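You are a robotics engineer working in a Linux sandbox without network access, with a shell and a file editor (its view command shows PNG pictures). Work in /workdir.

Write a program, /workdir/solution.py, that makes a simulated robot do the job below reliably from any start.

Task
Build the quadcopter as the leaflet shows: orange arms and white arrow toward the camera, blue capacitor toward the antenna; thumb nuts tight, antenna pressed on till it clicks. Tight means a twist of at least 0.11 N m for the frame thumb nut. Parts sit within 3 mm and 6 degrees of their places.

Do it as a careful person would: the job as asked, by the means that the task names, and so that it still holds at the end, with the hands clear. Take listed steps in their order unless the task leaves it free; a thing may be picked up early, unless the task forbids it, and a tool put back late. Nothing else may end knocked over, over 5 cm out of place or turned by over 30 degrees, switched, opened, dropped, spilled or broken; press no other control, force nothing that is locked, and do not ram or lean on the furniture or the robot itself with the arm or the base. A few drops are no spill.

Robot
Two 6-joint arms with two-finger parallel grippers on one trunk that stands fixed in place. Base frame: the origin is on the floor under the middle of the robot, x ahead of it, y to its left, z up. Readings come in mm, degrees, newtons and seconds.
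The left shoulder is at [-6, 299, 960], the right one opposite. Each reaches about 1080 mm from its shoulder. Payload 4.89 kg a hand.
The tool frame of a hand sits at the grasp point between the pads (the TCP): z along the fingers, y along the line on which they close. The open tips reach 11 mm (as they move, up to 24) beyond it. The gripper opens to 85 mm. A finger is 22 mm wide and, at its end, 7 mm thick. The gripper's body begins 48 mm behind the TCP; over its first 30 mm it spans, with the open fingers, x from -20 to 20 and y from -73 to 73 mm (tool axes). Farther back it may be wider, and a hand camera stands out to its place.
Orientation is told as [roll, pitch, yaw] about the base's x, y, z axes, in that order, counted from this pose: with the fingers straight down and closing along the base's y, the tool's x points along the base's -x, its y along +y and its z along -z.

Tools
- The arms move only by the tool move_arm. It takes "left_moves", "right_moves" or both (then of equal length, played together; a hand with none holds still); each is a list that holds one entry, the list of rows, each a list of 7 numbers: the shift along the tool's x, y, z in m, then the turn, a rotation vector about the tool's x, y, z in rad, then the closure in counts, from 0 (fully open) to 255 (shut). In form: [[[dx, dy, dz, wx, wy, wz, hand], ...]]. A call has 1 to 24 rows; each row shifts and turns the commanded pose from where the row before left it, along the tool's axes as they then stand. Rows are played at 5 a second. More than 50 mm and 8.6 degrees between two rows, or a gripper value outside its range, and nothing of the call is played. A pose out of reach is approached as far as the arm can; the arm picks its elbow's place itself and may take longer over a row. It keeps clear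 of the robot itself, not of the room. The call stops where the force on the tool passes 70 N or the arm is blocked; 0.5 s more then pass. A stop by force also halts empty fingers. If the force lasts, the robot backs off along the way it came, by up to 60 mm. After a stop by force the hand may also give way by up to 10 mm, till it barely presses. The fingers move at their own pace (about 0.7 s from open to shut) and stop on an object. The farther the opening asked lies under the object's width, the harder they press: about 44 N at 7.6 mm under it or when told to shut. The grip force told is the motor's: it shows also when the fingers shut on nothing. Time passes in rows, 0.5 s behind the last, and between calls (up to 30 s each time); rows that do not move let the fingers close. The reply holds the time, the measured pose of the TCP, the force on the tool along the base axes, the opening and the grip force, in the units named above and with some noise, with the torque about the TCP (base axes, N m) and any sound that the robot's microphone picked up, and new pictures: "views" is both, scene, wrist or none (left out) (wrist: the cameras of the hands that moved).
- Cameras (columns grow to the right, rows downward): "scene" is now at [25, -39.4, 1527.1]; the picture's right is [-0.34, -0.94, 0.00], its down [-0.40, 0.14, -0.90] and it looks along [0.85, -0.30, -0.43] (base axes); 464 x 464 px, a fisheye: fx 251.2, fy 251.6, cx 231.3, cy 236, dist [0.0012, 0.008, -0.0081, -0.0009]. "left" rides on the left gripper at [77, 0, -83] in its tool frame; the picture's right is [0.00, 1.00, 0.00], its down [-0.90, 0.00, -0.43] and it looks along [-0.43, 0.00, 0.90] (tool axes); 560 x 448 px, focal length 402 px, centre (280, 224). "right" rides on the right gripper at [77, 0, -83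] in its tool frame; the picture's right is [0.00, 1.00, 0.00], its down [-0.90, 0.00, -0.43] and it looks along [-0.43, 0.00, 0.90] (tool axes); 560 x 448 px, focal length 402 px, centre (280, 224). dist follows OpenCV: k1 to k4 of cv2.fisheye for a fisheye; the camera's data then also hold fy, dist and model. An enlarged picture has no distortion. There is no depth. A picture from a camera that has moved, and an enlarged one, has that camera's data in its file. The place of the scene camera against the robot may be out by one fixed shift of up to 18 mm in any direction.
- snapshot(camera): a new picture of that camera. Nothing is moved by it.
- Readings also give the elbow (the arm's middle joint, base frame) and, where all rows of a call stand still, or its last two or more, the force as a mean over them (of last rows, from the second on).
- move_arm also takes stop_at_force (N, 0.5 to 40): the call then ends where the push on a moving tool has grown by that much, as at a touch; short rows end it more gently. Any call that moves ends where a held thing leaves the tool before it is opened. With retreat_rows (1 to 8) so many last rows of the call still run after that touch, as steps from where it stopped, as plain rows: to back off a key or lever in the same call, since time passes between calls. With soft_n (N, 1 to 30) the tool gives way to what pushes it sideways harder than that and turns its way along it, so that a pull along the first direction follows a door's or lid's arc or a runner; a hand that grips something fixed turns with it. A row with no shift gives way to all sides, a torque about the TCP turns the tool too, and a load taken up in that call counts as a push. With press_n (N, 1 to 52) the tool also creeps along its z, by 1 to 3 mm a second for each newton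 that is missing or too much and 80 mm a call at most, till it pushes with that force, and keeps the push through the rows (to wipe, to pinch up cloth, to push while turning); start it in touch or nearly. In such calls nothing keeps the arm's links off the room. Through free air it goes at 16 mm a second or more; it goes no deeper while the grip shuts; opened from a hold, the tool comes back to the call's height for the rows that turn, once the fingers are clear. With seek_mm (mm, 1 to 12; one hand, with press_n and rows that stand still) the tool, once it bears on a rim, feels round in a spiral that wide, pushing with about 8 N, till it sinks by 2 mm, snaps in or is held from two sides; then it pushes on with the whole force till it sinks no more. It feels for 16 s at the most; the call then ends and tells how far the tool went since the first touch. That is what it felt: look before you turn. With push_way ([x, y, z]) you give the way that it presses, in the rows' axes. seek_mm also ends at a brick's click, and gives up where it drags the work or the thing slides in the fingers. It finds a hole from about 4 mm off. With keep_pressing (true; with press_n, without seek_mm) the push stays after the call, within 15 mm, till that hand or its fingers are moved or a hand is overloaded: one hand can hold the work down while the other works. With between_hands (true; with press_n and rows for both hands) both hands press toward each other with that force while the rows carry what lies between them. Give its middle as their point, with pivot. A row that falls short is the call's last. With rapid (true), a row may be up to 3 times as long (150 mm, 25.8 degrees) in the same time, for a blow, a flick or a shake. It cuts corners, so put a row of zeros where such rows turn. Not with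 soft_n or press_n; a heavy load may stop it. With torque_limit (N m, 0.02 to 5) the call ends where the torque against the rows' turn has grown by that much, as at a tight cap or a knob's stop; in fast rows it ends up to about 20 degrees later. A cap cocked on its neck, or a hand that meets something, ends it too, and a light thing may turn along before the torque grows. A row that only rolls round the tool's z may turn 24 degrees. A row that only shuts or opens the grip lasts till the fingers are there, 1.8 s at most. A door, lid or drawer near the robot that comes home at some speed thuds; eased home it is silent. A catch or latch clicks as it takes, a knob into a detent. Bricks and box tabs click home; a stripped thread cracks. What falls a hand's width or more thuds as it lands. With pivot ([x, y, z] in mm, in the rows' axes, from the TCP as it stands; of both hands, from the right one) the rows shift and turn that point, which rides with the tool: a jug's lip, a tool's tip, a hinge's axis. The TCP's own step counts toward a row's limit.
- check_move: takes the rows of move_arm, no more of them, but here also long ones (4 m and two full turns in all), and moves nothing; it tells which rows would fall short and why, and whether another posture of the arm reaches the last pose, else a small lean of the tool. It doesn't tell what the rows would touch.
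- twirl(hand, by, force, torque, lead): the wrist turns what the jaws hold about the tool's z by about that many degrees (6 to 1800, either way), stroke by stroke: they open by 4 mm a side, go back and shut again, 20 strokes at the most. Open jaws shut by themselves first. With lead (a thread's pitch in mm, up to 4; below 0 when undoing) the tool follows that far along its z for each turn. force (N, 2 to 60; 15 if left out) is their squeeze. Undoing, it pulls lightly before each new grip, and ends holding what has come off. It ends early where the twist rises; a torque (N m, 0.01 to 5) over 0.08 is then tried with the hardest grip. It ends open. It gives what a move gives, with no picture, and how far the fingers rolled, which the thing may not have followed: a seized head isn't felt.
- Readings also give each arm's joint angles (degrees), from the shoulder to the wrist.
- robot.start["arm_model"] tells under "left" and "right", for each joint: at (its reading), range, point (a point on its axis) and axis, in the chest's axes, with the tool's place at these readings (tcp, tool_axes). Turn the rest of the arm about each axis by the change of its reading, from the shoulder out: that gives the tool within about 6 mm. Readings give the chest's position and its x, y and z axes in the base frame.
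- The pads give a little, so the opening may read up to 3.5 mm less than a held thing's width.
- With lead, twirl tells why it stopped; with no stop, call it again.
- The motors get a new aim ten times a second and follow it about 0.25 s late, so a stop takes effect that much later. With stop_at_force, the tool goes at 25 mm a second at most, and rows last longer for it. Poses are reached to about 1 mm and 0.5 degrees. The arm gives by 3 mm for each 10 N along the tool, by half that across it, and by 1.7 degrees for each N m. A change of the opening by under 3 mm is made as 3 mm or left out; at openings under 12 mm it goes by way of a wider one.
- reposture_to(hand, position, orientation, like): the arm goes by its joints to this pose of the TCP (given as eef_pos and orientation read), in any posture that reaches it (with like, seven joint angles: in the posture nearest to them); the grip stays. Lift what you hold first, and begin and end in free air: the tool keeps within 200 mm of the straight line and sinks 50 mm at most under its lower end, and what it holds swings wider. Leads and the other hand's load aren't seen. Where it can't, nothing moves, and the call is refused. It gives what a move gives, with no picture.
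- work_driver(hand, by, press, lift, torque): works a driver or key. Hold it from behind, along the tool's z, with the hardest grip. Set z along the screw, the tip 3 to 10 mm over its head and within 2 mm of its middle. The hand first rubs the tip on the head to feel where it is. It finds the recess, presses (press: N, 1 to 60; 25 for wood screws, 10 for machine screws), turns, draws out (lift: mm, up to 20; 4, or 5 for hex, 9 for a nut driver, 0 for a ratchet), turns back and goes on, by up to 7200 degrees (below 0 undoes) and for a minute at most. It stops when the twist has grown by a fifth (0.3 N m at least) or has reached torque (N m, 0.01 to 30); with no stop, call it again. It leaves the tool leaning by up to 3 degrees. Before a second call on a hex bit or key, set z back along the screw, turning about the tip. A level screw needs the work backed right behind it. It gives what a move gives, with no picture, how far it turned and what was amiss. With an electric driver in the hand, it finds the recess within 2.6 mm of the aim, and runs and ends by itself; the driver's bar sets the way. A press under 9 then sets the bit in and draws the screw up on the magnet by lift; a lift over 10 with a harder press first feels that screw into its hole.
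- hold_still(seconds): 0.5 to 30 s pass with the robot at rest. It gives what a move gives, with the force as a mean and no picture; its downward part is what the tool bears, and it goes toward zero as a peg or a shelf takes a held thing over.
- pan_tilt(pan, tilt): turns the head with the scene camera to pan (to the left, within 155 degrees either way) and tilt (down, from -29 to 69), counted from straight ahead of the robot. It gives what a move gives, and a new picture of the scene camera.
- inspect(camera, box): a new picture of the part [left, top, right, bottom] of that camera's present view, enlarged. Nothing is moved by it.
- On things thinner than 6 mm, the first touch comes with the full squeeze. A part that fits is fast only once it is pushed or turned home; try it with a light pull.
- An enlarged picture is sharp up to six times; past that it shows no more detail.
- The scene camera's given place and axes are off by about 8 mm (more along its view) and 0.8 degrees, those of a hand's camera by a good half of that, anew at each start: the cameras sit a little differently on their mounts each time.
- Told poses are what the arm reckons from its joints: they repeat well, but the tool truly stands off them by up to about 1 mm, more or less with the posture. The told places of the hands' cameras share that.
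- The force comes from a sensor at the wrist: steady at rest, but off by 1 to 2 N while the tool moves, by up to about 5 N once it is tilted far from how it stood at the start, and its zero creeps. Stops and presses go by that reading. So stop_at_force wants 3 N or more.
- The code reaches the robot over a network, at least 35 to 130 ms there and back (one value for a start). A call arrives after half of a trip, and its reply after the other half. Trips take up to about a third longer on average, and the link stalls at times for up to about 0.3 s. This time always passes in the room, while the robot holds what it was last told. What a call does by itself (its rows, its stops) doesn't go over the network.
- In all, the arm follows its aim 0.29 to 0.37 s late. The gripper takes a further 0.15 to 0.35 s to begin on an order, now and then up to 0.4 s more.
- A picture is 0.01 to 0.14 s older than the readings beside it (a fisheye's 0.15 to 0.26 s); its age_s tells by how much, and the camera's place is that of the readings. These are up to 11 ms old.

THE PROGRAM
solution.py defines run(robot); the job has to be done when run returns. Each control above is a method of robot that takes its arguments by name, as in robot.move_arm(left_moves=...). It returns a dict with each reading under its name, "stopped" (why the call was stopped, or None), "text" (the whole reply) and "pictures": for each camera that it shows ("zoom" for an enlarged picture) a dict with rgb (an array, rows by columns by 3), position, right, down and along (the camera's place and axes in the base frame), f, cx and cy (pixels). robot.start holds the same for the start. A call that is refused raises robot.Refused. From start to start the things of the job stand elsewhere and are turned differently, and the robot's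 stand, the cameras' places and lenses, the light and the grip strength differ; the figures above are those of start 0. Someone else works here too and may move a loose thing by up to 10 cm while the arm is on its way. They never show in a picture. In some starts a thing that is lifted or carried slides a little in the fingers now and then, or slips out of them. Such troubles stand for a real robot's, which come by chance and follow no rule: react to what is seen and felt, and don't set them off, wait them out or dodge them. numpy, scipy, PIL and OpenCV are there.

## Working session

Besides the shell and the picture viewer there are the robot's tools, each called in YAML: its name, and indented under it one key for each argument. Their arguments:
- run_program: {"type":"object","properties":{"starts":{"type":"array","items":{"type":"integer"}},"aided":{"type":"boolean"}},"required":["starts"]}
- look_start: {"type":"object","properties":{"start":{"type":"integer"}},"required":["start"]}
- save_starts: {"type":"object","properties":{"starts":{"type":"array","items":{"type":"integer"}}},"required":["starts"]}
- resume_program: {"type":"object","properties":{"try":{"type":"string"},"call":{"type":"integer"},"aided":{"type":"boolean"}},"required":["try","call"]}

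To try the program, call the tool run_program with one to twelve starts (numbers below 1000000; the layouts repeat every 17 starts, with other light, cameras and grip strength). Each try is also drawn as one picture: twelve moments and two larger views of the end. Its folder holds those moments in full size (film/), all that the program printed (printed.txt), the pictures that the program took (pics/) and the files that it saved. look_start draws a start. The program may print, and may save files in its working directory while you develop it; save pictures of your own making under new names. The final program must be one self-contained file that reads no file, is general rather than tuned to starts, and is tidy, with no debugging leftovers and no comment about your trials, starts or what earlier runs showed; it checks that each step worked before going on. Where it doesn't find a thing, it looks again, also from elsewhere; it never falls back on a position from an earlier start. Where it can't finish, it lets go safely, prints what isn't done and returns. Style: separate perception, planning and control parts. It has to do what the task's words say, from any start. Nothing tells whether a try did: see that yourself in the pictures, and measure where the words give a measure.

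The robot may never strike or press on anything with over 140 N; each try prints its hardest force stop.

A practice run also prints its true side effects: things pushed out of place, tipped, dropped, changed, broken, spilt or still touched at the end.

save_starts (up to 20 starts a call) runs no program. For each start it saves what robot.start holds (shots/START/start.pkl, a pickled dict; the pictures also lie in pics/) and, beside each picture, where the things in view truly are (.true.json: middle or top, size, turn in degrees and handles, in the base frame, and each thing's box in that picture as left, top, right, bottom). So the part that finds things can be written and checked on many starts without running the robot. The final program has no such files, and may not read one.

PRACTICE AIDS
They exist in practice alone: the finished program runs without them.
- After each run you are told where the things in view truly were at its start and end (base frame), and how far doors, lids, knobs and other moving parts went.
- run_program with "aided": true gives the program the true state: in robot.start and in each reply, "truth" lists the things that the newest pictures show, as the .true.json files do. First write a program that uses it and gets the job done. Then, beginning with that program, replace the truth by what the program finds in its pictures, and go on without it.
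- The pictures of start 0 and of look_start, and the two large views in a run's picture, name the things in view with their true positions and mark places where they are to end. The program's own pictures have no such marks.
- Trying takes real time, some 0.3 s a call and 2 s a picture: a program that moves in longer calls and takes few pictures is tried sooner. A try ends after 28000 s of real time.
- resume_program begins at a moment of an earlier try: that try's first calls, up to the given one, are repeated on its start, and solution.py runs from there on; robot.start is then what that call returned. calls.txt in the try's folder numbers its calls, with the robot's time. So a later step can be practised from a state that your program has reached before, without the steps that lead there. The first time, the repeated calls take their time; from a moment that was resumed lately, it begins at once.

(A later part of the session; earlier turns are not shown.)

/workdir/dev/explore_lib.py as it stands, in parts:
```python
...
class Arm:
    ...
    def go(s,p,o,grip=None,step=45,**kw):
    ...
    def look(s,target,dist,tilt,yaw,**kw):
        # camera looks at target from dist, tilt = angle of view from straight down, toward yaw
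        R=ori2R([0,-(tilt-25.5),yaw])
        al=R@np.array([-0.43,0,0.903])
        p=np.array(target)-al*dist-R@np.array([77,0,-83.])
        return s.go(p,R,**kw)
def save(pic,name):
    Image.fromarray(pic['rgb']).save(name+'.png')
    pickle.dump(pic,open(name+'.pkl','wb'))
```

run_program:
  starts: [9,10,11,12,13,14,15,16]
  aided: true

```text
start 9: the program ran to its end; ended at 11 s after 12 calls; force stops 0; side effects: none; picture: runs/005_start9/film.png
truly, at the start (base frame, mm): bottom plate middle [811.0, -256.0, 767.0], turned -29.0 degrees; orange motor arm middle [741.0, 50.0, 769.0], turned -92.0 degrees; standoff middle [810.0, -350.0, 754.0], turned -8.0 degrees; orange motor arm middle [841.0, 47.0, 769.0], turned -92.0 degrees; standoff middle [993.0, -525.0, 754.0], turned -39.0 degrees; teal motor arm middle [791.0, 48.0, 769.0], turned -92.0 degrees; standoff middle [690.0, -508.0, 754.0], turned -32.0 degrees; teal motor arm middle [891.0, 45.0, 769.0], turned -92.0 degrees; standoff middle [778.0, -589.0, 758.0], turned -8.0 degrees; clamp plate middle [888.0, -478.0, 765.0], turned 97.0 degrees; speed controller board middle [835.0, -437.0, 749.0], turned -90.0 degrees; flight controller board middle [893.0, -443.0, 748.0], turned -90.0 degrees; nose camera middle [765.0, 157.0, 757.0], turned 67.0 degrees; top plate middle [816.0, -638.0, 755.0], turned 0.0 degrees; frame thumb nut middle [739.0, -383.0, 746.0], turned -44.0 degrees; frame thumb nut middle [688.0, -554.0, 746.0], turned -27.0 degrees
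truly, at the end (base frame, mm): bottom plate middle [811.0, -256.0, 767.0], turned -29.0 degrees; orange motor arm middle [741.0, 50.0, 769.0], turned -92.0 degrees; standoff middle [810.0, -350.0, 754.0], turned -8.0 degrees; orange motor arm middle [841.0, 47.0, 769.0], turned -92.0 degrees; standoff middle [993.0, -525.0, 754.0], turned -39.0 degrees; teal motor arm middle [791.0, 48.0, 769.0], turned -92.0 degrees; standoff middle [690.0, -508.0, 754.0], turned -32.0 degrees; teal motor arm middle [891.0, 45.0, 769.0], turned -92.0 degrees; standoff middle [778.0, -589.0, 758.0], turned -8.0 degrees; clamp plate middle [888.0, -478.0, 765.0], turned 97.0 degrees; speed controller board middle [835.0, -437.0, 749.0], turned -90.0 degrees; flight controller board middle [893.0, -443.0, 748.0], turned -90.0 degrees; nose camera middle [765.0, 157.0, 757.0], turned 67.0 degrees; frame thumb nut middle [739.0, -383.0, 746.0], turned -44.0 degrees; frame thumb nut middle [688.0, -554.0, 746.0], turned -27.0 degrees; frame thumb nut middle [763.0, -517.0, 750.0], turned -20.0 degrees

start 10: the program ran to its end; ended at 11 s after 12 calls; force stops 0; side effects: none; picture: runs/005_start10/film.png
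truly, at the start (base frame, mm): bottom plate middle [905.0, -241.0, 767.0], turned 69.0 degrees; orange motor arm middle [793.0, -3.0, 769.0], turned -90.0 degrees; standoff middle [834.0, -467.0, 758.0], turned -96.0 degrees; orange motor arm middle [893.0, -3.0, 769.0], turned -90.0 degrees; standoff middle [832.0, -593.0, 758.0], turned -130.0 degrees; teal motor arm middle [843.0, -3.0, 769.0], turned -90.0 degrees; teal motor arm middle [943.0, -3.0, 769.0], turned -90.0 degrees; standoff middle [749.0, -571.0, 758.0], turned -145.0 degrees; clamp plate middle [941.0, -575.0, 764.0], turned -128.0 degrees; speed controller board middle [883.0, -484.0, 749.0], turned -96.0 degrees; nose camera middle [949.0, 145.0, 757.0], turned 161.0 degrees; top plate middle [844.0, -682.0, 755.0], turned -6.0 degrees; frame thumb nut middle [797.0, -453.0, 750.0], turned -3.0 degrees; frame thumb nut middle [822.0, -526.0, 750.0], turned -68.0 degrees; frame thumb nut middle [756.0, -612.0, 750.0], turned 144.0 degrees; tail antenna middle [905.0, 127.0, 780.0], turned -90.0 degrees
truly, at the end (base frame, mm): bottom plate middle [905.0, -241.0, 767.0], turned 69.0 degrees; orange motor arm middle [793.0, -3.0, 769.0], turned -90.0 degrees; standoff middle [834.0, -467.0, 758.0], turned -96.0 degrees; orange motor arm middle [893.0, -3.0, 769.0], turned -90.0 degrees; standoff middle [832.0, -593.0, 758.0], turned -130.0 degrees; teal motor arm middle [843.0, -3.0, 769.0], turned -90.0 degrees; standoff middle [1044.0, -584.0, 754.0], turned -12.0 degrees; teal motor arm middle [943.0, -3.0, 769.0], turned -90.0 degrees; standoff middle [749.0, -571.0, 758.0], turned -145.0 degrees; clamp plate middle [941.0, -575.0, 764.0], turned -128.0 degrees; speed controller board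 middle [883.0, -484.0, 749.0], turned -96.0 degrees; flight controller board middle [940.0, -496.0, 748.0], turned -96.0 degrees; nose camera middle [949.0, 145.0, 757.0], turned 161.0 degrees; frame thumb nut middle [797.0, -453.0, 750.0], turned -3.0 degrees; frame thumb nut middle [822.0, -526.0, 750.0], turned -68.0 degrees; tail antenna middle [905.0, 127.0, 780.0], turned -90.0 degrees

start 11: the program ran to its end; ended at 10 s after 12 calls; force stops 0; side effects: none; picture: runs/005_start11/film.png
truly, at the start (base frame, mm): bottom plate middle [869.0, -168.0, 767.0], turned -46.0 degrees; orange motor arm middle [813.0, 90.0, 769.0], turned -88.0 degrees; standoff middle [795.0, -369.0, 758.0], turned 158.0 degrees; orange motor arm middle [913.0, 93.0, 769.0], turned -88.0 degrees; teal motor arm middle [863.0, 92.0, 769.0], turned -88.0 degrees; standoff middle [765.0, -536.0, 758.0], turned -51.0 degrees; teal motor arm middle [981.0, 236.0, 764.0], turned 104.0 degrees; standoff middle [835.0, -451.0, 758.0], turned -96.0 degrees; clamp plate middle [865.0, -555.0, 767.0], turned 17.0 degrees; speed controller board middle [877.0, -368.0, 749.0], turned -89.0 degrees; flight controller board middle [935.0, -373.0, 748.0], turned -89.0 degrees; nose camera middle [868.0, 224.0, 757.0], turned -9.0 degrees; top plate middle [862.0, -570.0, 755.0], turned 1.0 degrees; frame thumb nut middle [753.0, -346.0, 750.0], turned 66.0 degrees; frame thumb nut middle [764.0, -435.0, 750.0], turned -129.0 degrees; frame thumb nut middle [871.0, -482.0, 750.0], turned -59.0 degrees
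truly, at the end (base frame, mm): bottom plate middle [869.0, -168.0, 767.0], turned -46.0 degrees; orange motor arm middle [813.0, 90.0, 769.0], turned -88.0 degrees; standoff middle [795.0, -369.0, 758.0], turned 158.0 degrees; orange motor arm middle [913.0, 93.0, 769.0], turned -88.0 degrees; standoff middle [1013.0, -447.0, 754.0], turned -108.0 degrees; teal motor arm middle [863.0, 92.0, 769.0], turned -88.0 degrees; standoff middle [765.0, -536.0, 758.0], turned -51.0 degrees; teal motor arm middle [981.0, 236.0, 764.0], turned 104.0 degrees; standoff middle [835.0, -451.0, 758.0], turned -96.0 degrees; clamp plate middle [865.0, -555.0, 767.0], turned 17.0 degrees; speed controller board middle [877.0, -368.0, 749.0], turned -89.0 degrees; flight controller board middle [935.0, -373.0, 748.0], turned -89.0 degrees; nose camera middle [868.0, 224.0, 757.0], turned -9.0 degrees; top plate middle [862.0, -570.0, 755.0], turned 1.0 degrees; frame thumb nut middle [753.0, -346.0, 750.0], turned 66.0 degrees; frame thumb nut middle [764.0, -435.0, 750.0], turned -129.0 degrees

start 12: the program ran to its end; ended at 10 s after 12 calls; force stops 0; side effects: none; picture: runs/005_start12/film.png
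truly, at the start (base frame, mm): bottom plate middle [757.0, -190.0, 767.0], turned 59.0 degrees; orange motor arm middle [690.0, 96.0, 769.0], turned -92.0 degrees; standoff middle [660.0, -400.0, 758.0], turned 85.0 degrees; orange motor arm middle [790.0, 91.0, 769.0], turned -92.0 degrees; standoff middle [893.0, -451.0, 754.0], turned 136.0 degrees; teal motor arm middle [740.0, 94.0, 769.0], turned -92.0 degrees; standoff middle [854.0, -440.0, 758.0], turned 141.0 degrees; teal motor arm middle [839.0, 89.0, 769.0], turned -92.0 degrees; standoff middle [643.0, -529.0, 754.0], turned 129.0 degrees; clamp plate middle [665.0, -622.0, 762.0], turned -61.0 degrees; speed controller board middle [759.0, -407.0, 749.0], turned -54.0 degrees; flight controller board middle [843.0, -393.0, 748.0], turned -90.0 degrees; nose camera middle [755.0, 211.0, 757.0], turned -34.0 degrees; top plate middle [766.0, -588.0, 755.0], turned 0.0 degrees; frame thumb nut middle [691.0, -375.0, 750.0], turned -90.0 degrees; frame thumb nut middle [694.0, -469.0, 750.0], turned -165.0 degrees
truly, at the end (base frame, mm): bottom plate middle [757.0, -190.0, 767.0], turned 59.0 degrees; orange motor arm middle [690.0, 96.0, 769.0], turned -92.0 degrees; standoff middle [660.0, -400.0, 758.0], turned 85.0 degrees; orange motor arm middle [790.0, 91.0, 769.0], turned -92.0 degrees; standoff middle [893.0, -451.0, 754.0], turned 136.0 degrees; teal motor arm middle [740.0, 94.0, 769.0], turned -92.0 degrees; standoff middle [854.0, -440.0, 758.0], turned 141.0 degrees; teal motor arm middle [839.0, 89.0, 769.0], turned -92.0 degrees; standoff middle [643.0, -529.0, 754.0], turned 129.0 degrees; clamp plate middle [665.0, -622.0, 762.0], turned -61.0 degrees; speed controller board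 middle [759.0, -407.0, 749.0], turned -54.0 degrees; flight controller board middle [843.0, -393.0, 748.0], turned -90.0 degrees; nose camera middle [755.0, 211.0, 757.0], turned -34.0 degrees; top plate middle [766.0, -588.0, 755.0], turned 0.0 degrees; frame thumb nut middle [691.0, -375.0, 750.0], turned -90.0 degrees; frame thumb nut middle [694.0, -469.0, 750.0], turned -165.0 degrees

start 13: the program ran to its end; ended at 10 s after 12 calls; force stops 0; side effects: none; picture: runs/005_start13/film.png
truly, at the start (base frame, mm): bottom plate middle [860.0, -306.0, 767.0], turned 56.0 degrees; orange motor arm middle [743.0, -3.0, 769.0], turned -90.0 degrees; standoff middle [784.0, -470.0, 758.0], turned -145.0 degrees; orange motor arm middle [843.0, -3.0, 769.0], turned -90.0 degrees; standoff middle [829.0, -619.0, 758.0], turned 168.0 degrees; teal motor arm middle [793.0, -3.0, 769.0], turned -90.0 degrees; teal motor arm middle [893.0, -3.0, 769.0], turned -90.0 degrees; standoff middle [796.0, -558.0, 758.0], turned -145.0 degrees; clamp plate middle [802.0, -713.0, 767.0], turned 79.0 degrees; speed controller board middle [859.0, -488.0, 749.0], turned -93.0 degrees; flight controller board middle [917.0, -498.0, 748.0], turned -93.0 degrees; nose camera middle [735.0, 148.0, 757.0], turned -62.0 degrees; top plate middle [829.0, -688.0, 755.0], turned -3.0 degrees; frame thumb nut middle [745.0, -472.0, 750.0], turned -173.0 degrees; frame thumb nut middle [903.0, -553.0, 750.0], turned -96.0 degrees; frame thumb nut middle [905.0, -630.0, 750.0], turned 167.0 degrees
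truly, at the end (base frame, mm): bottom plate middle [860.0, -306.0, 767.0], turned 56.0 degrees; orange motor arm middle [743.0, -3.0, 769.0], turned -90.0 degrees; standoff middle [784.0, -470.0, 758.0], turned -145.0 degrees; orange motor arm middle [843.0, -3.0, 769.0], turned -90.0 degrees; teal motor arm middle [793.0, -3.0, 769.0], turned -90.0 degrees; teal motor arm middle [893.0, -3.0, 769.0], turned -90.0 degrees; standoff middle [796.0, -558.0, 758.0], turned -145.0 degrees; speed controller board middle [859.0, -488.0, 749.0], turned -93.0 degrees; flight controller board middle [917.0, -498.0, 748.0], turned -93.0 degrees; nose camera middle [735.0, 148.0, 757.0], turned -62.0 degrees; frame thumb nut middle [745.0, -472.0, 750.0], turned -173.0 degrees; frame thumb nut middle [903.0, -553.0, 750.0], turned -96.0 degrees; frame thumb nut middle [689.0, -598.0, 746.0], turned -90.0 degrees; tail antenna middle [855.0, 127.0, 780.0], turned -90.0 degrees; quadcopter leaflet middle [1076.0, -223.0, 873.0], turned -86.0 degrees

start 14: the program ran to its end; ended at 11 s after 12 calls; force stops 0; side effects: none; picture: runs/005_start14/film.png
truly, at the start (base frame, mm): bottom plate middle [834.0, -188.0, 767.0], turned -106.0 degrees; orange motor arm middle [728.0, 98.0, 769.0], turned -91.0 degrees; standoff middle [792.0, -366.0, 758.0], turned -91.0 degrees; orange motor arm middle [828.0, 97.0, 769.0], turned -91.0 degrees; standoff middle [969.0, -433.0, 754.0], turned 69.0 degrees; teal motor arm middle [778.0, 98.0, 769.0], turned -91.0 degrees; standoff middle [977.0, -466.0, 754.0], turned 94.0 degrees; teal motor arm middle [878.0, 96.0, 769.0], turned -91.0 degrees; standoff middle [720.0, -464.0, 758.0], turned -15.0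 degrees; clamp plate middle [852.0, -612.0, 767.0], turned 100.0 degrees; speed controller board middle [842.0, -379.0, 749.0], turned -91.0 degrees; flight controller board middle [900.0, -386.0, 748.0], turned -91.0 degrees; nose camera middle [756.0, 224.0, 757.0], turned -91.0 degrees; top plate middle [820.0, -580.0, 755.0], turned -1.0 degrees; frame thumb nut middle [741.0, -353.0, 750.0], turned 67.0 degrees; frame thumb nut middle [720.0, -425.0, 750.0], turned 1.0 degrees
truly, at the end (base frame, mm): bottom plate middle [834.0, -188.0, 767.0], turned -106.0 degrees; orange motor arm middle [728.0, 98.0, 769.0], turned -91.0 degrees; standoff middle [792.0, -366.0, 758.0], turned -91.0 degrees; orange motor arm middle [828.0, 97.0, 769.0], turned -91.0 degrees; standoff middle [969.0, -433.0, 754.0], turned 69.0 degrees; teal motor arm middle [778.0, 98.0, 769.0], turned -91.0 degrees; standoff middle [977.0, -466.0, 754.0], turned 94.0 degrees; teal motor arm middle [878.0, 96.0, 769.0], turned -91.0 degrees; standoff middle [720.0, -464.0, 758.0], turned -15.0 degrees; clamp plate middle [852.0, -612.0, 767.0], turned 100.0 degrees; speed controller board middle [842.0, -379.0, 749.0], turned -91.0 degrees; flight controller board middle [900.0, -386.0, 748.0], turned -91.0 degrees; nose camera middle [756.0, 224.0, 757.0], turned -91.0 degrees; top plate middle [820.0, -580.0, 755.0], turned -1.0 degrees; frame thumb nut middle [741.0, -353.0, 750.0], turned 67.0 degrees; frame thumb nut middle [720.0, -425.0, 750.0], turned 1.0 degrees

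start 15: the program ran to its end; ended at 10 s after 12 calls; force stops 0; side effects: none; picture: runs/005_start15/film.png
truly, at the start (base frame, mm): bottom plate middle [805.0, -138.0, 767.0], turned -20.0 degrees; orange motor arm middle [743.0, 97.0, 769.0], turned -90.0 degrees; orange motor arm middle [843.0, 97.0, 769.0], turned -90.0 degrees; teal motor arm middle [793.0, 97.0, 769.0], turned -90.0 degrees; standoff middle [701.0, -521.0, 758.0], turned -59.0 degrees; teal motor arm middle [893.0, 97.0, 769.0], turned -90.0 degrees; standoff middle [701.0, -548.0, 758.0], turned -103.0 degrees; clamp plate middle [771.0, -576.0, 767.0], turned -74.0 degrees; speed controller board middle [818.0, -374.0, 749.0], turned -88.0 degrees; flight controller board middle [876.0, -378.0, 748.0], turned -88.0 degrees; nose camera middle [960.0, 240.0, 753.0], turned 9.0 degrees; top plate middle [807.0, -576.0, 755.0], turned 2.0 degrees; frame thumb nut middle [768.0, -364.0, 750.0], turned -71.0 degrees; frame thumb nut middle [881.0, -445.0, 750.0], turned 58.0 degrees; frame thumb nut middle [867.0, -507.0, 750.0], turned 64.0 degrees; arm tray middle [811.0, 135.0, 747.0], turned -90.0 degrees
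truly, at the end (base frame, mm): bottom plate middle [805.0, -138.0, 767.0], turned -20.0 degrees; orange motor arm middle [743.0, 97.0, 769.0], turned -90.0 degrees; orange motor arm middle [843.0, 97.0, 769.0], turned -90.0 degrees; standoff middle [987.0, -426.0, 754.0], turned 161.0 degrees; teal motor arm middle [793.0, 97.0, 769.0], turned -90.0 degrees; standoff middle [701.0, -521.0, 758.0], turned -59.0 degrees; teal motor arm middle [893.0, 97.0, 769.0], turned -90.0 degrees; standoff middle [701.0, -548.0, 758.0], turned -103.0 degrees; clamp plate middle [771.0, -576.0, 767.0], turned -74.0 degrees; speed controller board middle [818.0, -374.0, 749.0], turned -88.0 degrees; flight controller board middle [876.0, -378.0, 748.0], turned -88.0 degrees; nose camera middle [960.0, 240.0, 753.0], turned 9.0 degrees; top plate middle [807.0, -576.0, 755.0], turned 2.0 degrees; frame thumb nut middle [768.0, -364.0, 750.0], turned -71.0 degrees; frame thumb nut middle [881.0, -445.0, 750.0], turned 58.0 degrees; frame thumb nut middle [993.0, -467.0, 746.0], turned -112.0 degrees

start 16: the program ran to its end; ended at 10 s after 12 calls; force stops 0; side effects: none; picture: runs/005_start16/film.png
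truly, at the start (base frame, mm): bottom plate middle [853.0, -198.0, 767.0], turned 141.0 degrees; orange motor arm middle [722.0, 97.0, 769.0], turned -93.0 degrees; standoff middle [692.0, -351.0, 754.0], turned 173.0 degrees; orange motor arm middle [822.0, 92.0, 769.0], turned -93.0 degrees; standoff middle [866.0, -488.0, 758.0], turned -119.0 degrees; teal motor arm middle [772.0, 95.0, 769.0], turned -93.0 degrees; standoff middle [679.0, -519.0, 754.0], turned -154.0 degrees; teal motor arm middle [872.0, 90.0, 769.0], turned -93.0 degrees; standoff middle [978.0, -469.0, 754.0], turned -133.0 degrees; clamp plate middle [816.0, -589.0, 769.0], turned -58.0 degrees; speed controller board middle [835.0, -387.0, 749.0], turned -90.0 degrees; flight controller board middle [893.0, -393.0, 748.0], turned -90.0 degrees; nose camera middle [711.0, 249.0, 757.0], turned 45.0 degrees; top plate middle [816.0, -588.0, 755.0], turned 0.0 degrees; frame thumb nut middle [723.0, -373.0, 750.0], turned -151.0 degrees; frame thumb nut middle [933.0, -545.0, 746.0], turned -178.0 degrees
truly, at the end (base frame, mm): bottom plate middle [853.0, -198.0, 767.0], turned 141.0 degrees; orange motor arm middle [722.0, 97.0, 769.0], turned -93.0 degrees; standoff middle [692.0, -351.0, 754.0], turned 173.0 degrees; orange motor arm middle [822.0, 92.0, 769.0], turned -93.0 degrees; standoff middle [866.0, -488.0, 758.0], turned -119.0 degrees; teal motor arm middle [772.0, 95.0, 769.0], turned -93.0 degrees; standoff middle [679.0, -519.0, 754.0], turned -154.0 degrees; teal motor arm middle [872.0, 90.0, 769.0], turned -93.0 degrees; standoff middle [978.0, -469.0, 754.0], turned -133.0 degrees; clamp plate middle [816.0, -589.0, 769.0], turned -58.0 degrees; speed controller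 board middle [835.0, -387.0, 749.0], turned -90.0 degrees; flight controller board middle [893.0, -393.0, 748.0], turned -90.0 degrees; nose camera middle [711.0, 249.0, 757.0], turned 45.0 degrees; top plate middle [816.0, -588.0, 755.0], turned 0.0 degrees; frame thumb nut middle [723.0, -373.0, 750.0], turned -151.0 degrees; frame thumb nut middle [933.0, -545.0, 746.0], turned -178.0 degrees
```

```bash
cd /workdir; ls runs/004_start0/pics | grep png | tr '\n' ' '; python3 - <<'E'
import glob,json
from PIL import Image, ImageDraw
import collections
ims=[];imsl=[]
for s in range(17):
    d=glob.glob(f'runs/00[45]_start{s}')[0]
    T=json.load(open(d+'/truth.json'))
    c=collections.Counter(t['name'] for t in T)
    print(s,len(T),[(t['name'],t['tilt']) for t in T if t['tilt']>8],[(t['centre'],t['yaw']) for t in T if 'antenna' in t['name']],[(t['centre'],t['yaw']) for t in T if 'leaflet' in t['name']])
    f=sorted(glob.glob(d+'/pics/*_right.png'))[1]
    im=Image.open(f).rotate(180).crop((90,60,470,400)); ImageDraw.Draw(im).text((5,5),str(s),fill='yellow'); ims.append(im)
    f=sorted(glob.glob(d+'/pics/*_left.png'))[1]
    im=Image.open(f).rotate(180).crop((90,60,470,400)); ImageDraw.Draw(im).text((5,5),str(s),fill='yellow'); imsl.append(im)
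for n,I in (('r',ims),('l',imsl)):
    W=Image.new('RGB',(380*5,340*4))
    for i,m in enumerate(I): W.paste(m,((i%5)*380,(i//5)*340))
    W.save(f'pics/lay_{n}.png')
E
```

```text
000_left.png 000_right.png 000_scene.png 001_left.png 002_right.png 003_zoom.png 004_zoom.png 005_zoom.png 007_zoom.png 008_zoom.png 009_zoom.png 010_zoom.png 011_zoom.png 013_right.png 013_scene.png 0 20 [] [([897.0, 129.0, 780.0], -91.0)] [([1135.0, -231.0, 873.0], -81.0)]
1 18 [] [([946.0, 124.0, 780.0], -87.0)] []
2 19 [] [([855.0, 177.0, 780.0], -90.0)] []
3 16 [('clamp plate', 11)] [] []
4 19 [] [([855.0, 127.0, 780.0], -90.0)] [([1109.0, -271.0, 873.0], -97.0)]
5 19 [] [([849.0, 123.0, 780.0], -86.0)] []
6 17 [('standoff', 90)] [] []
7 16 [('clamp plate', 18)] [] []
8 20 [] [([865.0, 126.0, 780.0], -86.0)] [([1084.0, -314.0, 873.0], -87.0)]
9 17 [] [] []
10 19 [] [([905.0, 127.0, 780.0], -90.0)] []
11 17 [] [] []
12 16 [] [] []
13 20 [] [([855.0, 127.0, 780.0], -90.0)] [([1076.0, -223.0, 873.0], -86.0)]
14 16 [] [] []
15 20 [] [([855.0, 227.0, 780.0], -90.0)] []
16 16 [] [] []
```

View /workdir/pics/lay_r.png

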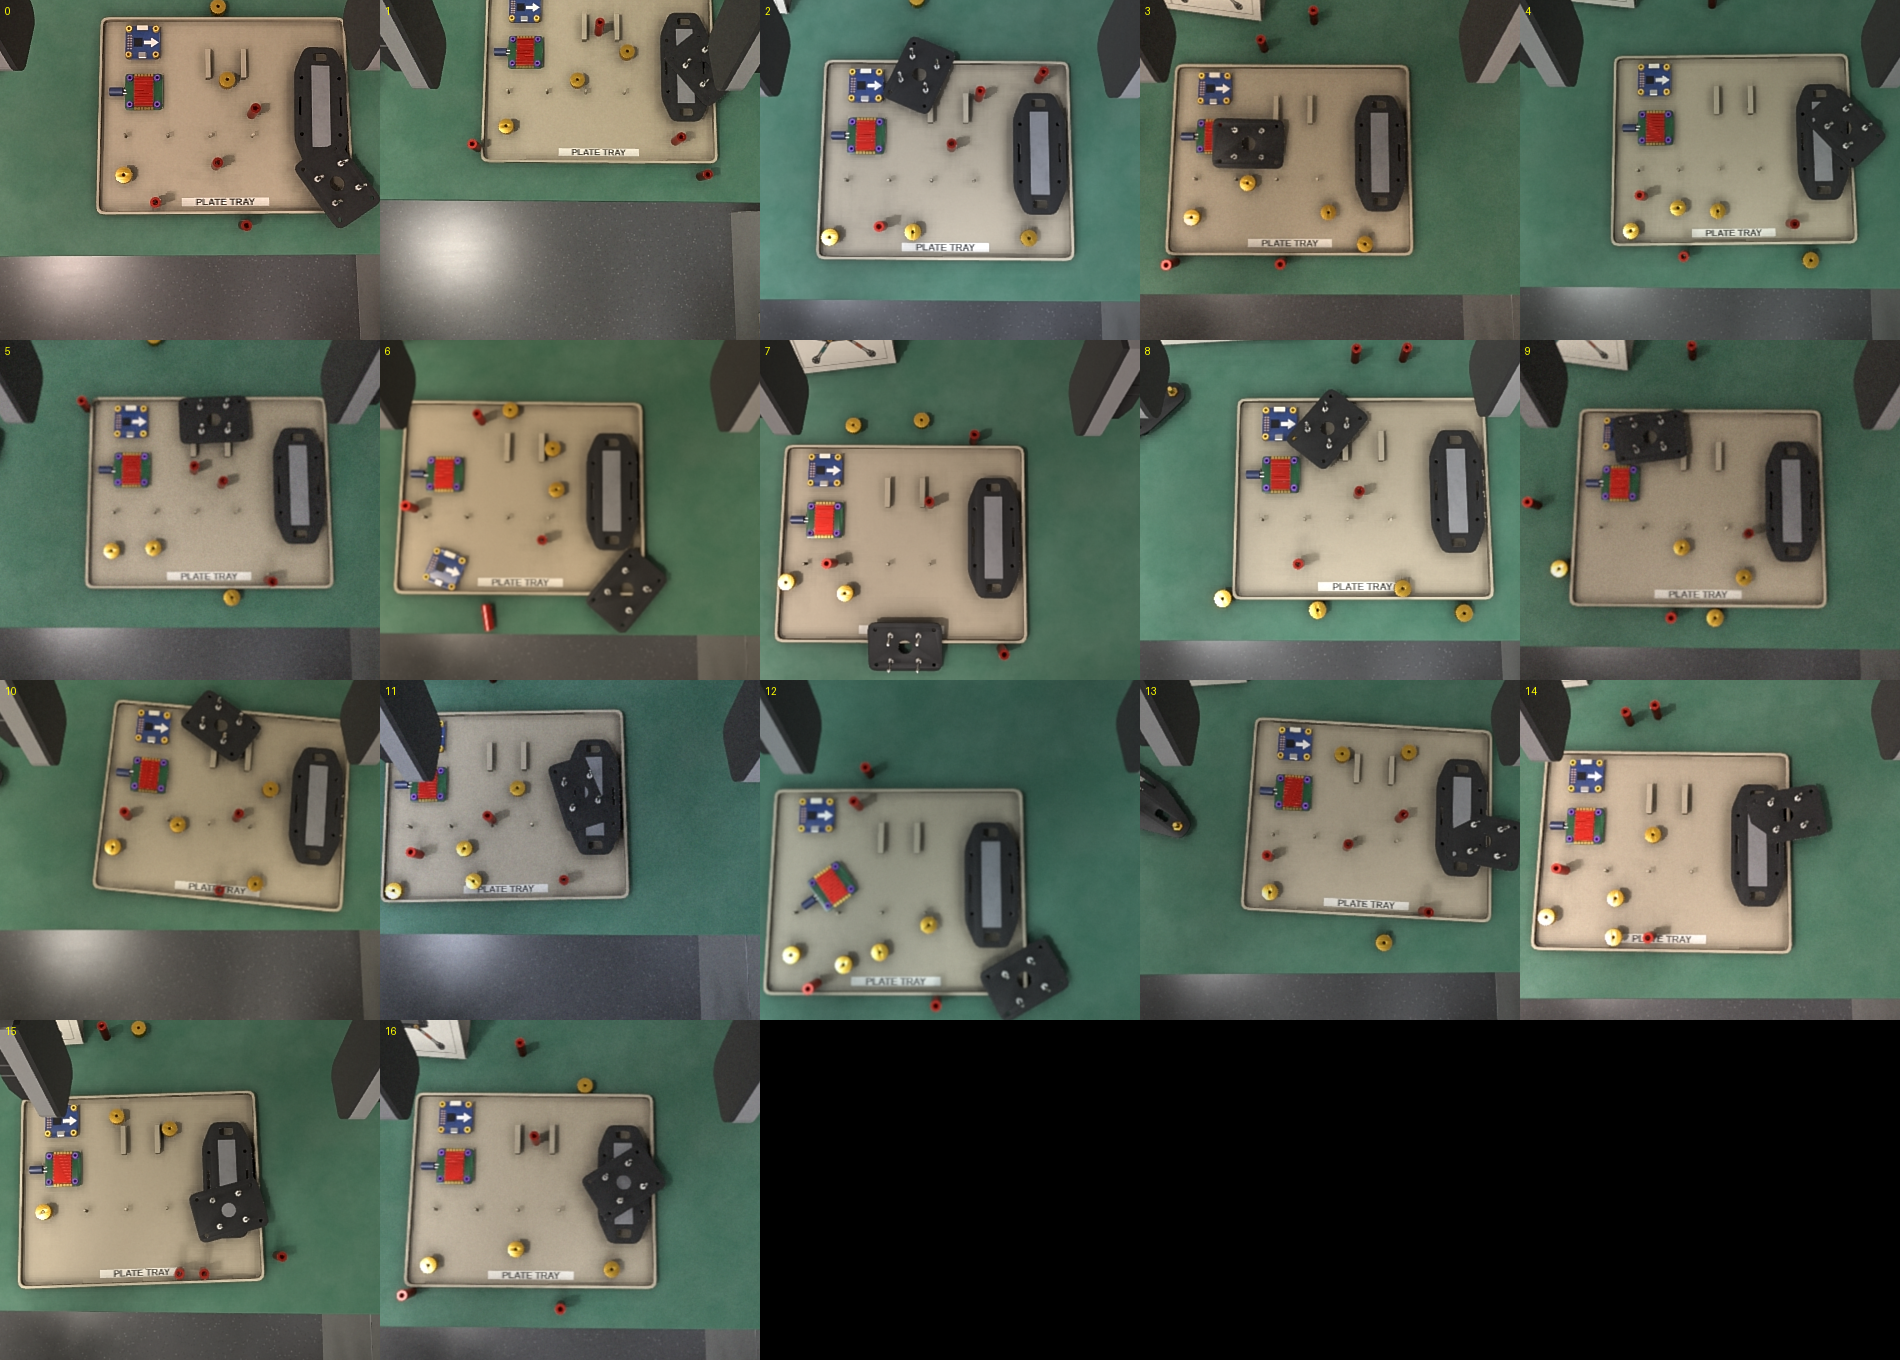

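View /workdir/pics/lay_l.png

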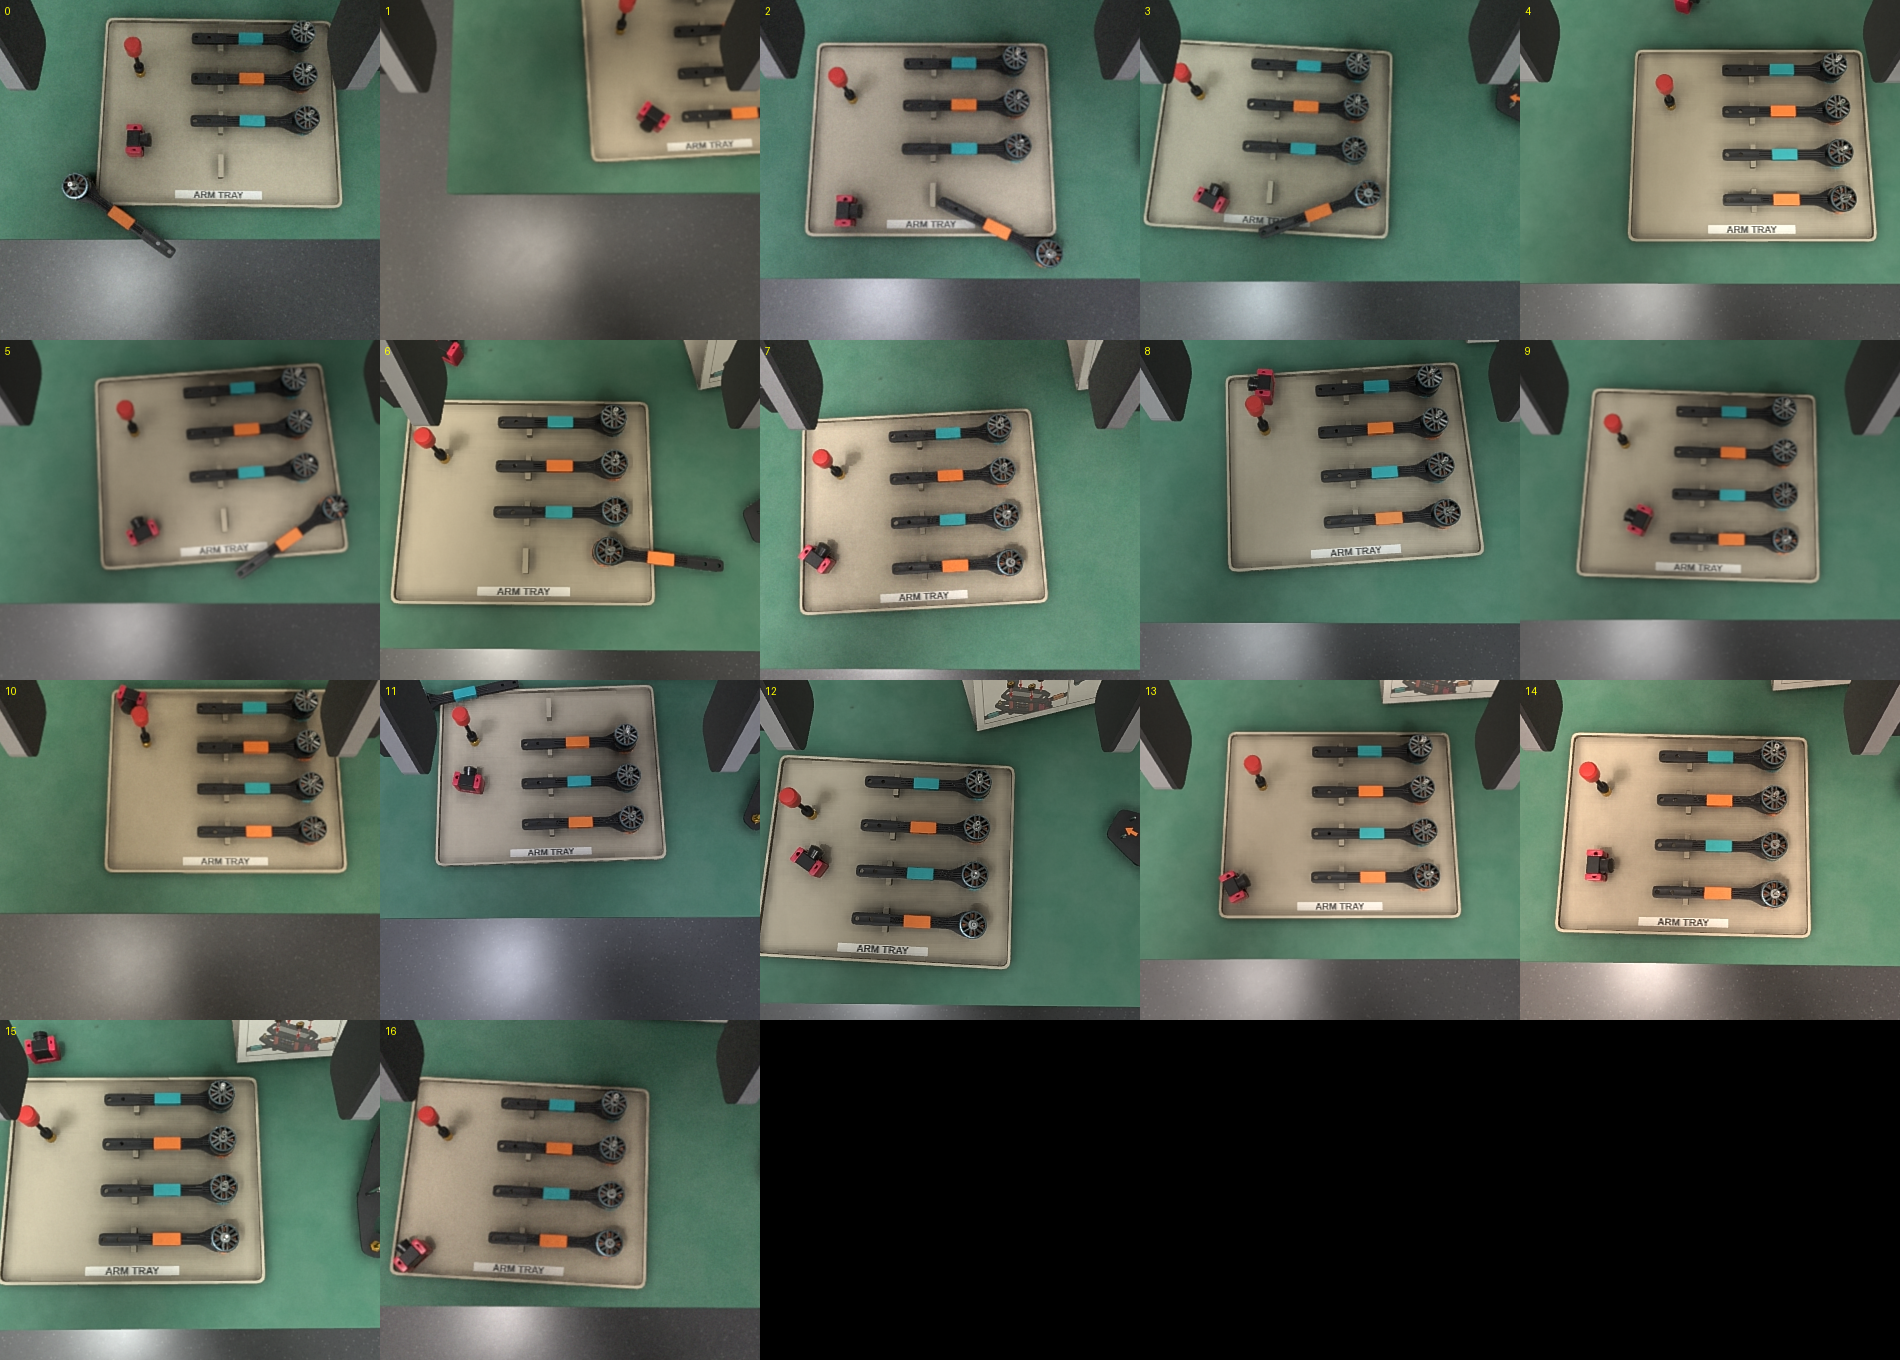

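```bash
cd /workdir
cat dev/explore_lib.py > solution.py; cat >> solution.py <<'E'
def run(robot):
    L=Arm(robot,'left'); R=Arm(robot,'right')
    D=[]
    def shot(A,tag,target,size,zooms=True):
        r=robot.hold_still(seconds=0.5)
        pose=(r[A.side+'_eef_pos'],r[A.side+'_orientation'],r[A.side+'_joint angles'])
        p=robot.snapshot(camera=A.side)['pictures'][A.side]
        D.append(dict(tag=tag,side=A.side,pose=pose,pic=p,zoom=False))
        for t,s in zip(target,size):
            d=np.array(t)-p['position']; z=d@p['along']; u=p['cx']+p['f']*(d@p['right'])/z; v=p['cy']+p['f']*(d@p['down'])/z
            w=max(94,p['f']*s/z); h=w*0.8
            u=np.clip(u,w/2,560-w/2); v=np.clip(v,h/2,448-h/2)
            q=robot.inspect(camera=A.side,box=[int(u-w/2),int(v-h/2),int(u+w/2),int(v+h/2)])['pictures']['zoom']
            D.append(dict(tag=tag,side=A.side,pose=pose,pic=q,zoom=True,target=t))
    c=np.array([908,-248,755.]); ax=np.array([np.cos(np.radians(100)),np.sin(np.radians(100)),0])
    tg=[c+ax*55,c,c-ax*55]
    L.go([600,300,1050],[0,0,0])
    for dist,tilt,yaw in [(230,3,0),(230,25,0),(230,50,0),(230,40,45),(230,35,90),(230,60,75),(230,35,-45),(230,35,-90),(230,60,-80),(330,20,-90),(330,20,0),(330,20,90)]:
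        R.look(c,dist,tilt,yaw); shot(R,'base',tg,[85]*3)
    parts=dict(esc=([885,-487,749],75),fc=([943,-493,748],60),top1=([906,-691,755],85),top2=([846,-691,755],85),clamp=([781,-703,770],115),nut=([791,-475,750],30),so=([802,-575,758],45))
    for dist,tilt,yaw in [(330,3,0),(330,45,0),(330,45,-70),(330,45,70)]:
        R.look([850,-590,750],dist,tilt,yaw); shot(R,'right',[v[0] for v in parts.values()],[v[1] for v in parts.values()])
    R.go([600,-450,1050],[0,0,0])
    parts=dict(a1=([833,40,765],75),a2=([833,-40,769],75),cam=([811,126,757],50),ant=([897,129,780],100))
    for dist,tilt,yaw in [(300,3,0),(300,45,0),(300,72,0),(300,45,-80),(300,70,-80),(300,45,70),(400,25,-45),(400,25,45)]:
        L.look([840,60,765],dist,tilt,yaw); shot(L,'left',[v[0] for v in parts.values()],[v[1] for v in parts.values()])
    pickle.dump(D,open('data.pkl','wb'))
E
cat runs/004_start1/pics/001_left.json; echo; cat runs/004_start2/pics/001_left.json; ls runs/004_start1/pics | grep left.png; cat runs/004_start1/calls.txt | head -3
```

```text
{"position": [724.6, 177.7, 1195.5], "right": [0.0001, 1.0, -0.001], "down": [0.9908, 0.0, 0.1359], "along": [0.1359, -0.0009, -0.9908], "f": 401.5, "cx": 280.0, "cy": 224.0, "age_s": 0.037}
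{"position": [693.1, 66.9, 1190.2], "right": [-0.0, 1.0, -0.0018], "down": [0.9805, 0.0004, 0.1967], "along": [0.1967, -0.0017, -0.9805], "f": 401.5, "cx": 280.0, "cy": 224.0, "age_s": 0.051}000_left.png
001_left.png
1 3.2 s move_arm
2 6.6 s move_arm
3 6.7 s inspect
```

run_program:
  starts: [0]

```text
start 0: the program ran to its end; ended at 105 s after 170 calls; force stops 0; side effects: none; picture: runs/006_start0/film.png
truly, at the start (base frame, mm): bottom plate middle [908.0, -248.0, 767.0], turned 100.0 degrees; orange motor arm middle [727.0, 145.0, 763.0], turned 55.0 degrees; standoff middle [761.0, -511.0, 758.0], turned 23.0 degrees; orange motor arm middle [883.0, -1.0, 769.0], turned -91.0 degrees; standoff middle [860.0, -616.0, 758.0], turned 143.0 degrees; teal motor arm middle [833.0, 0.0, 769.0], turned -91.0 degrees; standoff middle [736.0, -604.0, 754.0], turned 167.0 degrees; teal motor arm middle [933.0, -2.0, 769.0], turned -91.0 degrees; standoff middle [802.0, -575.0, 758.0], turned 1.0 degrees; clamp plate middle [781.0, -703.0, 770.0], turned -147.0 degrees; speed controller board middle [885.0, -487.0, 749.0], turned -90.0 degrees; nose camera middle [811.0, 126.0, 757.0], turned -91.0 degrees; top plate middle [866.0, -691.0, 755.0], turned -2.0 degrees; frame thumb nut middle [791.0, -475.0, 750.0], turned -90.0 degrees; frame thumb nut middle [897.0, -588.0, 750.0], turned 162.0 degrees; tail antenna middle [897.0, 129.0, 780.0], turned -91.0 degrees
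truly, at the end (base frame, mm): bottom plate middle [908.0, -248.0, 767.0], turned 100.0 degrees; orange motor arm middle [727.0, 145.0, 763.0], turned 55.0 degrees; standoff middle [761.0, -511.0, 758.0], turned 23.0 degrees; orange motor arm middle [883.0, -1.0, 769.0], turned -91.0 degrees; standoff middle [860.0, -616.0, 758.0], turned 143.0 degrees; teal motor arm middle [833.0, 0.0, 769.0], turned -91.0 degrees; standoff middle [736.0, -604.0, 754.0], turned 167.0 degrees; teal motor arm middle [933.0, -2.0, 769.0], turned -91.0 degrees; standoff middle [802.0, -575.0, 758.0], turned 1.0 degrees; clamp plate middle [781.0, -703.0, 770.0], turned -147.0 degrees; speed controller board middle [885.0, -487.0, 749.0], turned -90.0 degrees; flight controller board middle [943.0, -493.0, 748.0], turned -90.0 degrees; nose camera middle [811.0, 126.0, 757.0], turned -91.0 degrees; top plate middle [866.0, -691.0, 755.0], turned -2.0 degrees; frame thumb nut middle [791.0, -475.0, 750.0], turned -90.0 degrees; frame thumb nut middle [1038.0, -538.0, 746.0], turned 71.0 degrees
```

```bash
cd /workdir; cat > dev/look.py <<'E'
import pickle,sys,numpy as np
from PIL import Image, ImageDraw
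def sheet(pics,out,cols=3,rot=180,scale=1,labels=None):
    ims=[Image.fromarray(p if isinstance(p,np.ndarray) else p['rgb']).rotate(rot) for p in pics]
    if scale!=1: ims=[i.resize((int(i.size[0]*scale),int(i.size[1]*scale)),Image.LANCZOS) for i in ims]
    w=max(i.size[0] for i in ims);h=max(i.size[1] for i in ims)
    W=Image.new('RGB',(w*min(cols,len(ims)),h*((len(ims)+cols-1)//cols)))
    for i,m in enumerate(ims):
        if labels: ImageDraw.Draw(m).text((4,4),str(labels[i]),fill='yellow')
        W.paste(m,((i%cols)*w,(i//cols)*h))
    W.save(out)
E
python3 - <<'E'
import sys; sys.path.insert(0,'dev')
from look import *
D=pickle.load(open('runs/006_start0/data.pkl','rb'))
for i,d in enumerate(D):
    if not d['zoom']: print(i,d['tag'],d['pose'],d['pic']['position'])
sheet([D[i]['pic'] for i in [9,10,11,21,22,23]],'pics/a.png')
E
```

```text
0 base ([869.0, -282.2, 897.5], [0.1, 18.5, -0.1], [0.2, 73.4, 0.0, 5.2, 60.1, 89.8, 0.3]) [ 823.1 -281.9 1000.5]
4 base ([820.7, -282.2, 895.7], [0.1, -3.3, -0.1], [0.3, 41.8, 0.0, 69.9, 115.0, 89.9, 0.4]) [ 739.7 -281.9  973.9]
8 base ([771.4, -282.3, 871.2], [0.2, -28.5, -0.2], [0.3, 33.3, 0.0, 102.0, 163.8, 90.0, 0.5]) [ 664.8 -282.2  907.5]
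12 base ([805.1, -319.4, 884.7], [-2.7, -17.2, 45.7], [-6.4, 35.8, 0.0, 86.9, 135.6, 78.2, -50.4]) [ 734.2 -386.6  941.1]
16 base ([842.1, -324.2, 891.4], [-4.0, -9.4, 90.7], [-5.8, 43.3, 0.0, 68.3, 114.6, 80.3, -95.9]) [ 837.8 -413.5  960.7]
20 base ([821.3, -367.0, 860.6], [-4.6, -35.3, 77.7], [-17.1, 41.7, 0.0, 83.1, 127.0, 54.5, -92.7]) [ 791.7 -473.5  883.6]
24 base ([812.1, -252.3, 888.6], [2.7, -12.3, -45.2], [5.0, 40.1, 0.0, 76.7, 126.9, 97.7, 49.3]) [ 744.4 -188.9  953.1]
28 base ([842.0, -240.2, 891.2], [3.9, -9.4, -90.7], [6.3, 47.5, 0.0, 60.7, 111.0, 99.8, 96.5]) [ 837.9 -150.5  960.4]
32 base ([829.5, -194.8, 861.7], [4.6, -34.8, -82.7], [16.7, 53.7, 0.0, 58.8, 111.6, 125.0, 98.2]) [809.2 -86.1 885.6]
36 base ([835.4, -238.5, 992.4], [3.8, 5.6, -89.4], [1.8, 40.6, 0.0, 57.7, 102.3, 84.5, 91.6]) [ 829.6 -169.9 1082.4]
40 base ([791.8, -282.6, 989.2], [0.2, 1.9, 0.1], [0.2, 36.7, 0.0, 63.1, 97.9, 89.8, 0.1]) [ 718.3 -283.  1074.5]
44 base ([835.6, -325.9, 991.5], [-3.6, 5.5, 89.7], [-1.2, 39.6, 0.0, 59.5, 102.8, 95.5, -91.3]) [ 830.5 -394.3 1081.3]
48 right ([800.4, -624.4, 987.3], [0.0, 18.6, 0.3], [-23.2, 54.5, 0.0, 29.7, 67.1, 97.3, -22.4]) [ 754.4 -624.6 1090.3]
56 right ([648.4, -624.9, 933.8], [0.2, -23.3, 0.2], [-37.2, 15.9, 0.0, 112.8, 147.3, 75.9, -35.2]) [ 545.5 -625.5  979.6]
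64 right ([735.3, -499.0, 940.1], [3.9, -20.9, -71.4], [-12.5, 25.8, 0.0, 95.2, 135.6, 105.7, 56.2]) [ 698.  -404.5  990. ]
72 right ([736.0, -749.1, 940.1], [-4.0, -20.9, 71.4], [-42.9, 38.7, 0.0, 68.7, 102.3, 69.4, -114.5]) [ 698.6 -843.3  990.1]
80 left ([805.5, 112.4, 978.0], [-0.1, 17.5, -0.1], [11.8, 69.3, 0.0, 1.7, 53.8, 86.4, 11.2]) [ 756.9  113.2 1080.6]
85 left ([673.5, 112.6, 932.3], [-0.2, -24.4, -0.1], [17.9, 24.5, 0.0, 102.1, 150.0, 97.0, 16.3]) [569.  113.7 976.5]
90 left ([619.2, 111.8, 859.4], [0.2, -51.5, 0.1], [23.7, 36.9, 0.0, 121.8, 207.7, 108.6, 15.4]) [506.7 111.8 851.2]
95 left ([765.3, 222.1, 940.4], [5.4, -20.3, -81.9], [-1.3, 30.7, 0.0, 85.5, 124.4, 70.6, -80.9]) [743.4 321.2 991.6]
100 left ([761.3, 278.0, 877.8], [7.2, -45.0, -85.1], [-13.9, 35.8, 0.0, 95.5, 132.5, 44.6, -95.6]) [741.2 390.1 881.8]
105 left ([747.1, 7.4, 939.0], [-5.0, -21.1, 71.8], [27.8, 47.2, 0.0, 55.6, 104.5, 111.6, 98.4]) [708.8 -86.3 988.7]
110 left ([708.8, 177.5, 1055.4], [3.5, -3.3, -44.8], [9.7, 24.1, 0.0, 74.7, 103.5, 90.9, -35.1]) [ 647.7  231.7 1133.8]
115 left ([708.8, 46.8, 1055.6], [-3.4, -3.1, 44.9], [20.0, 32.5, 0.0, 61.9, 98.8, 91.4, 64.8]) [ 647.7   -6.3 1134.4]
```

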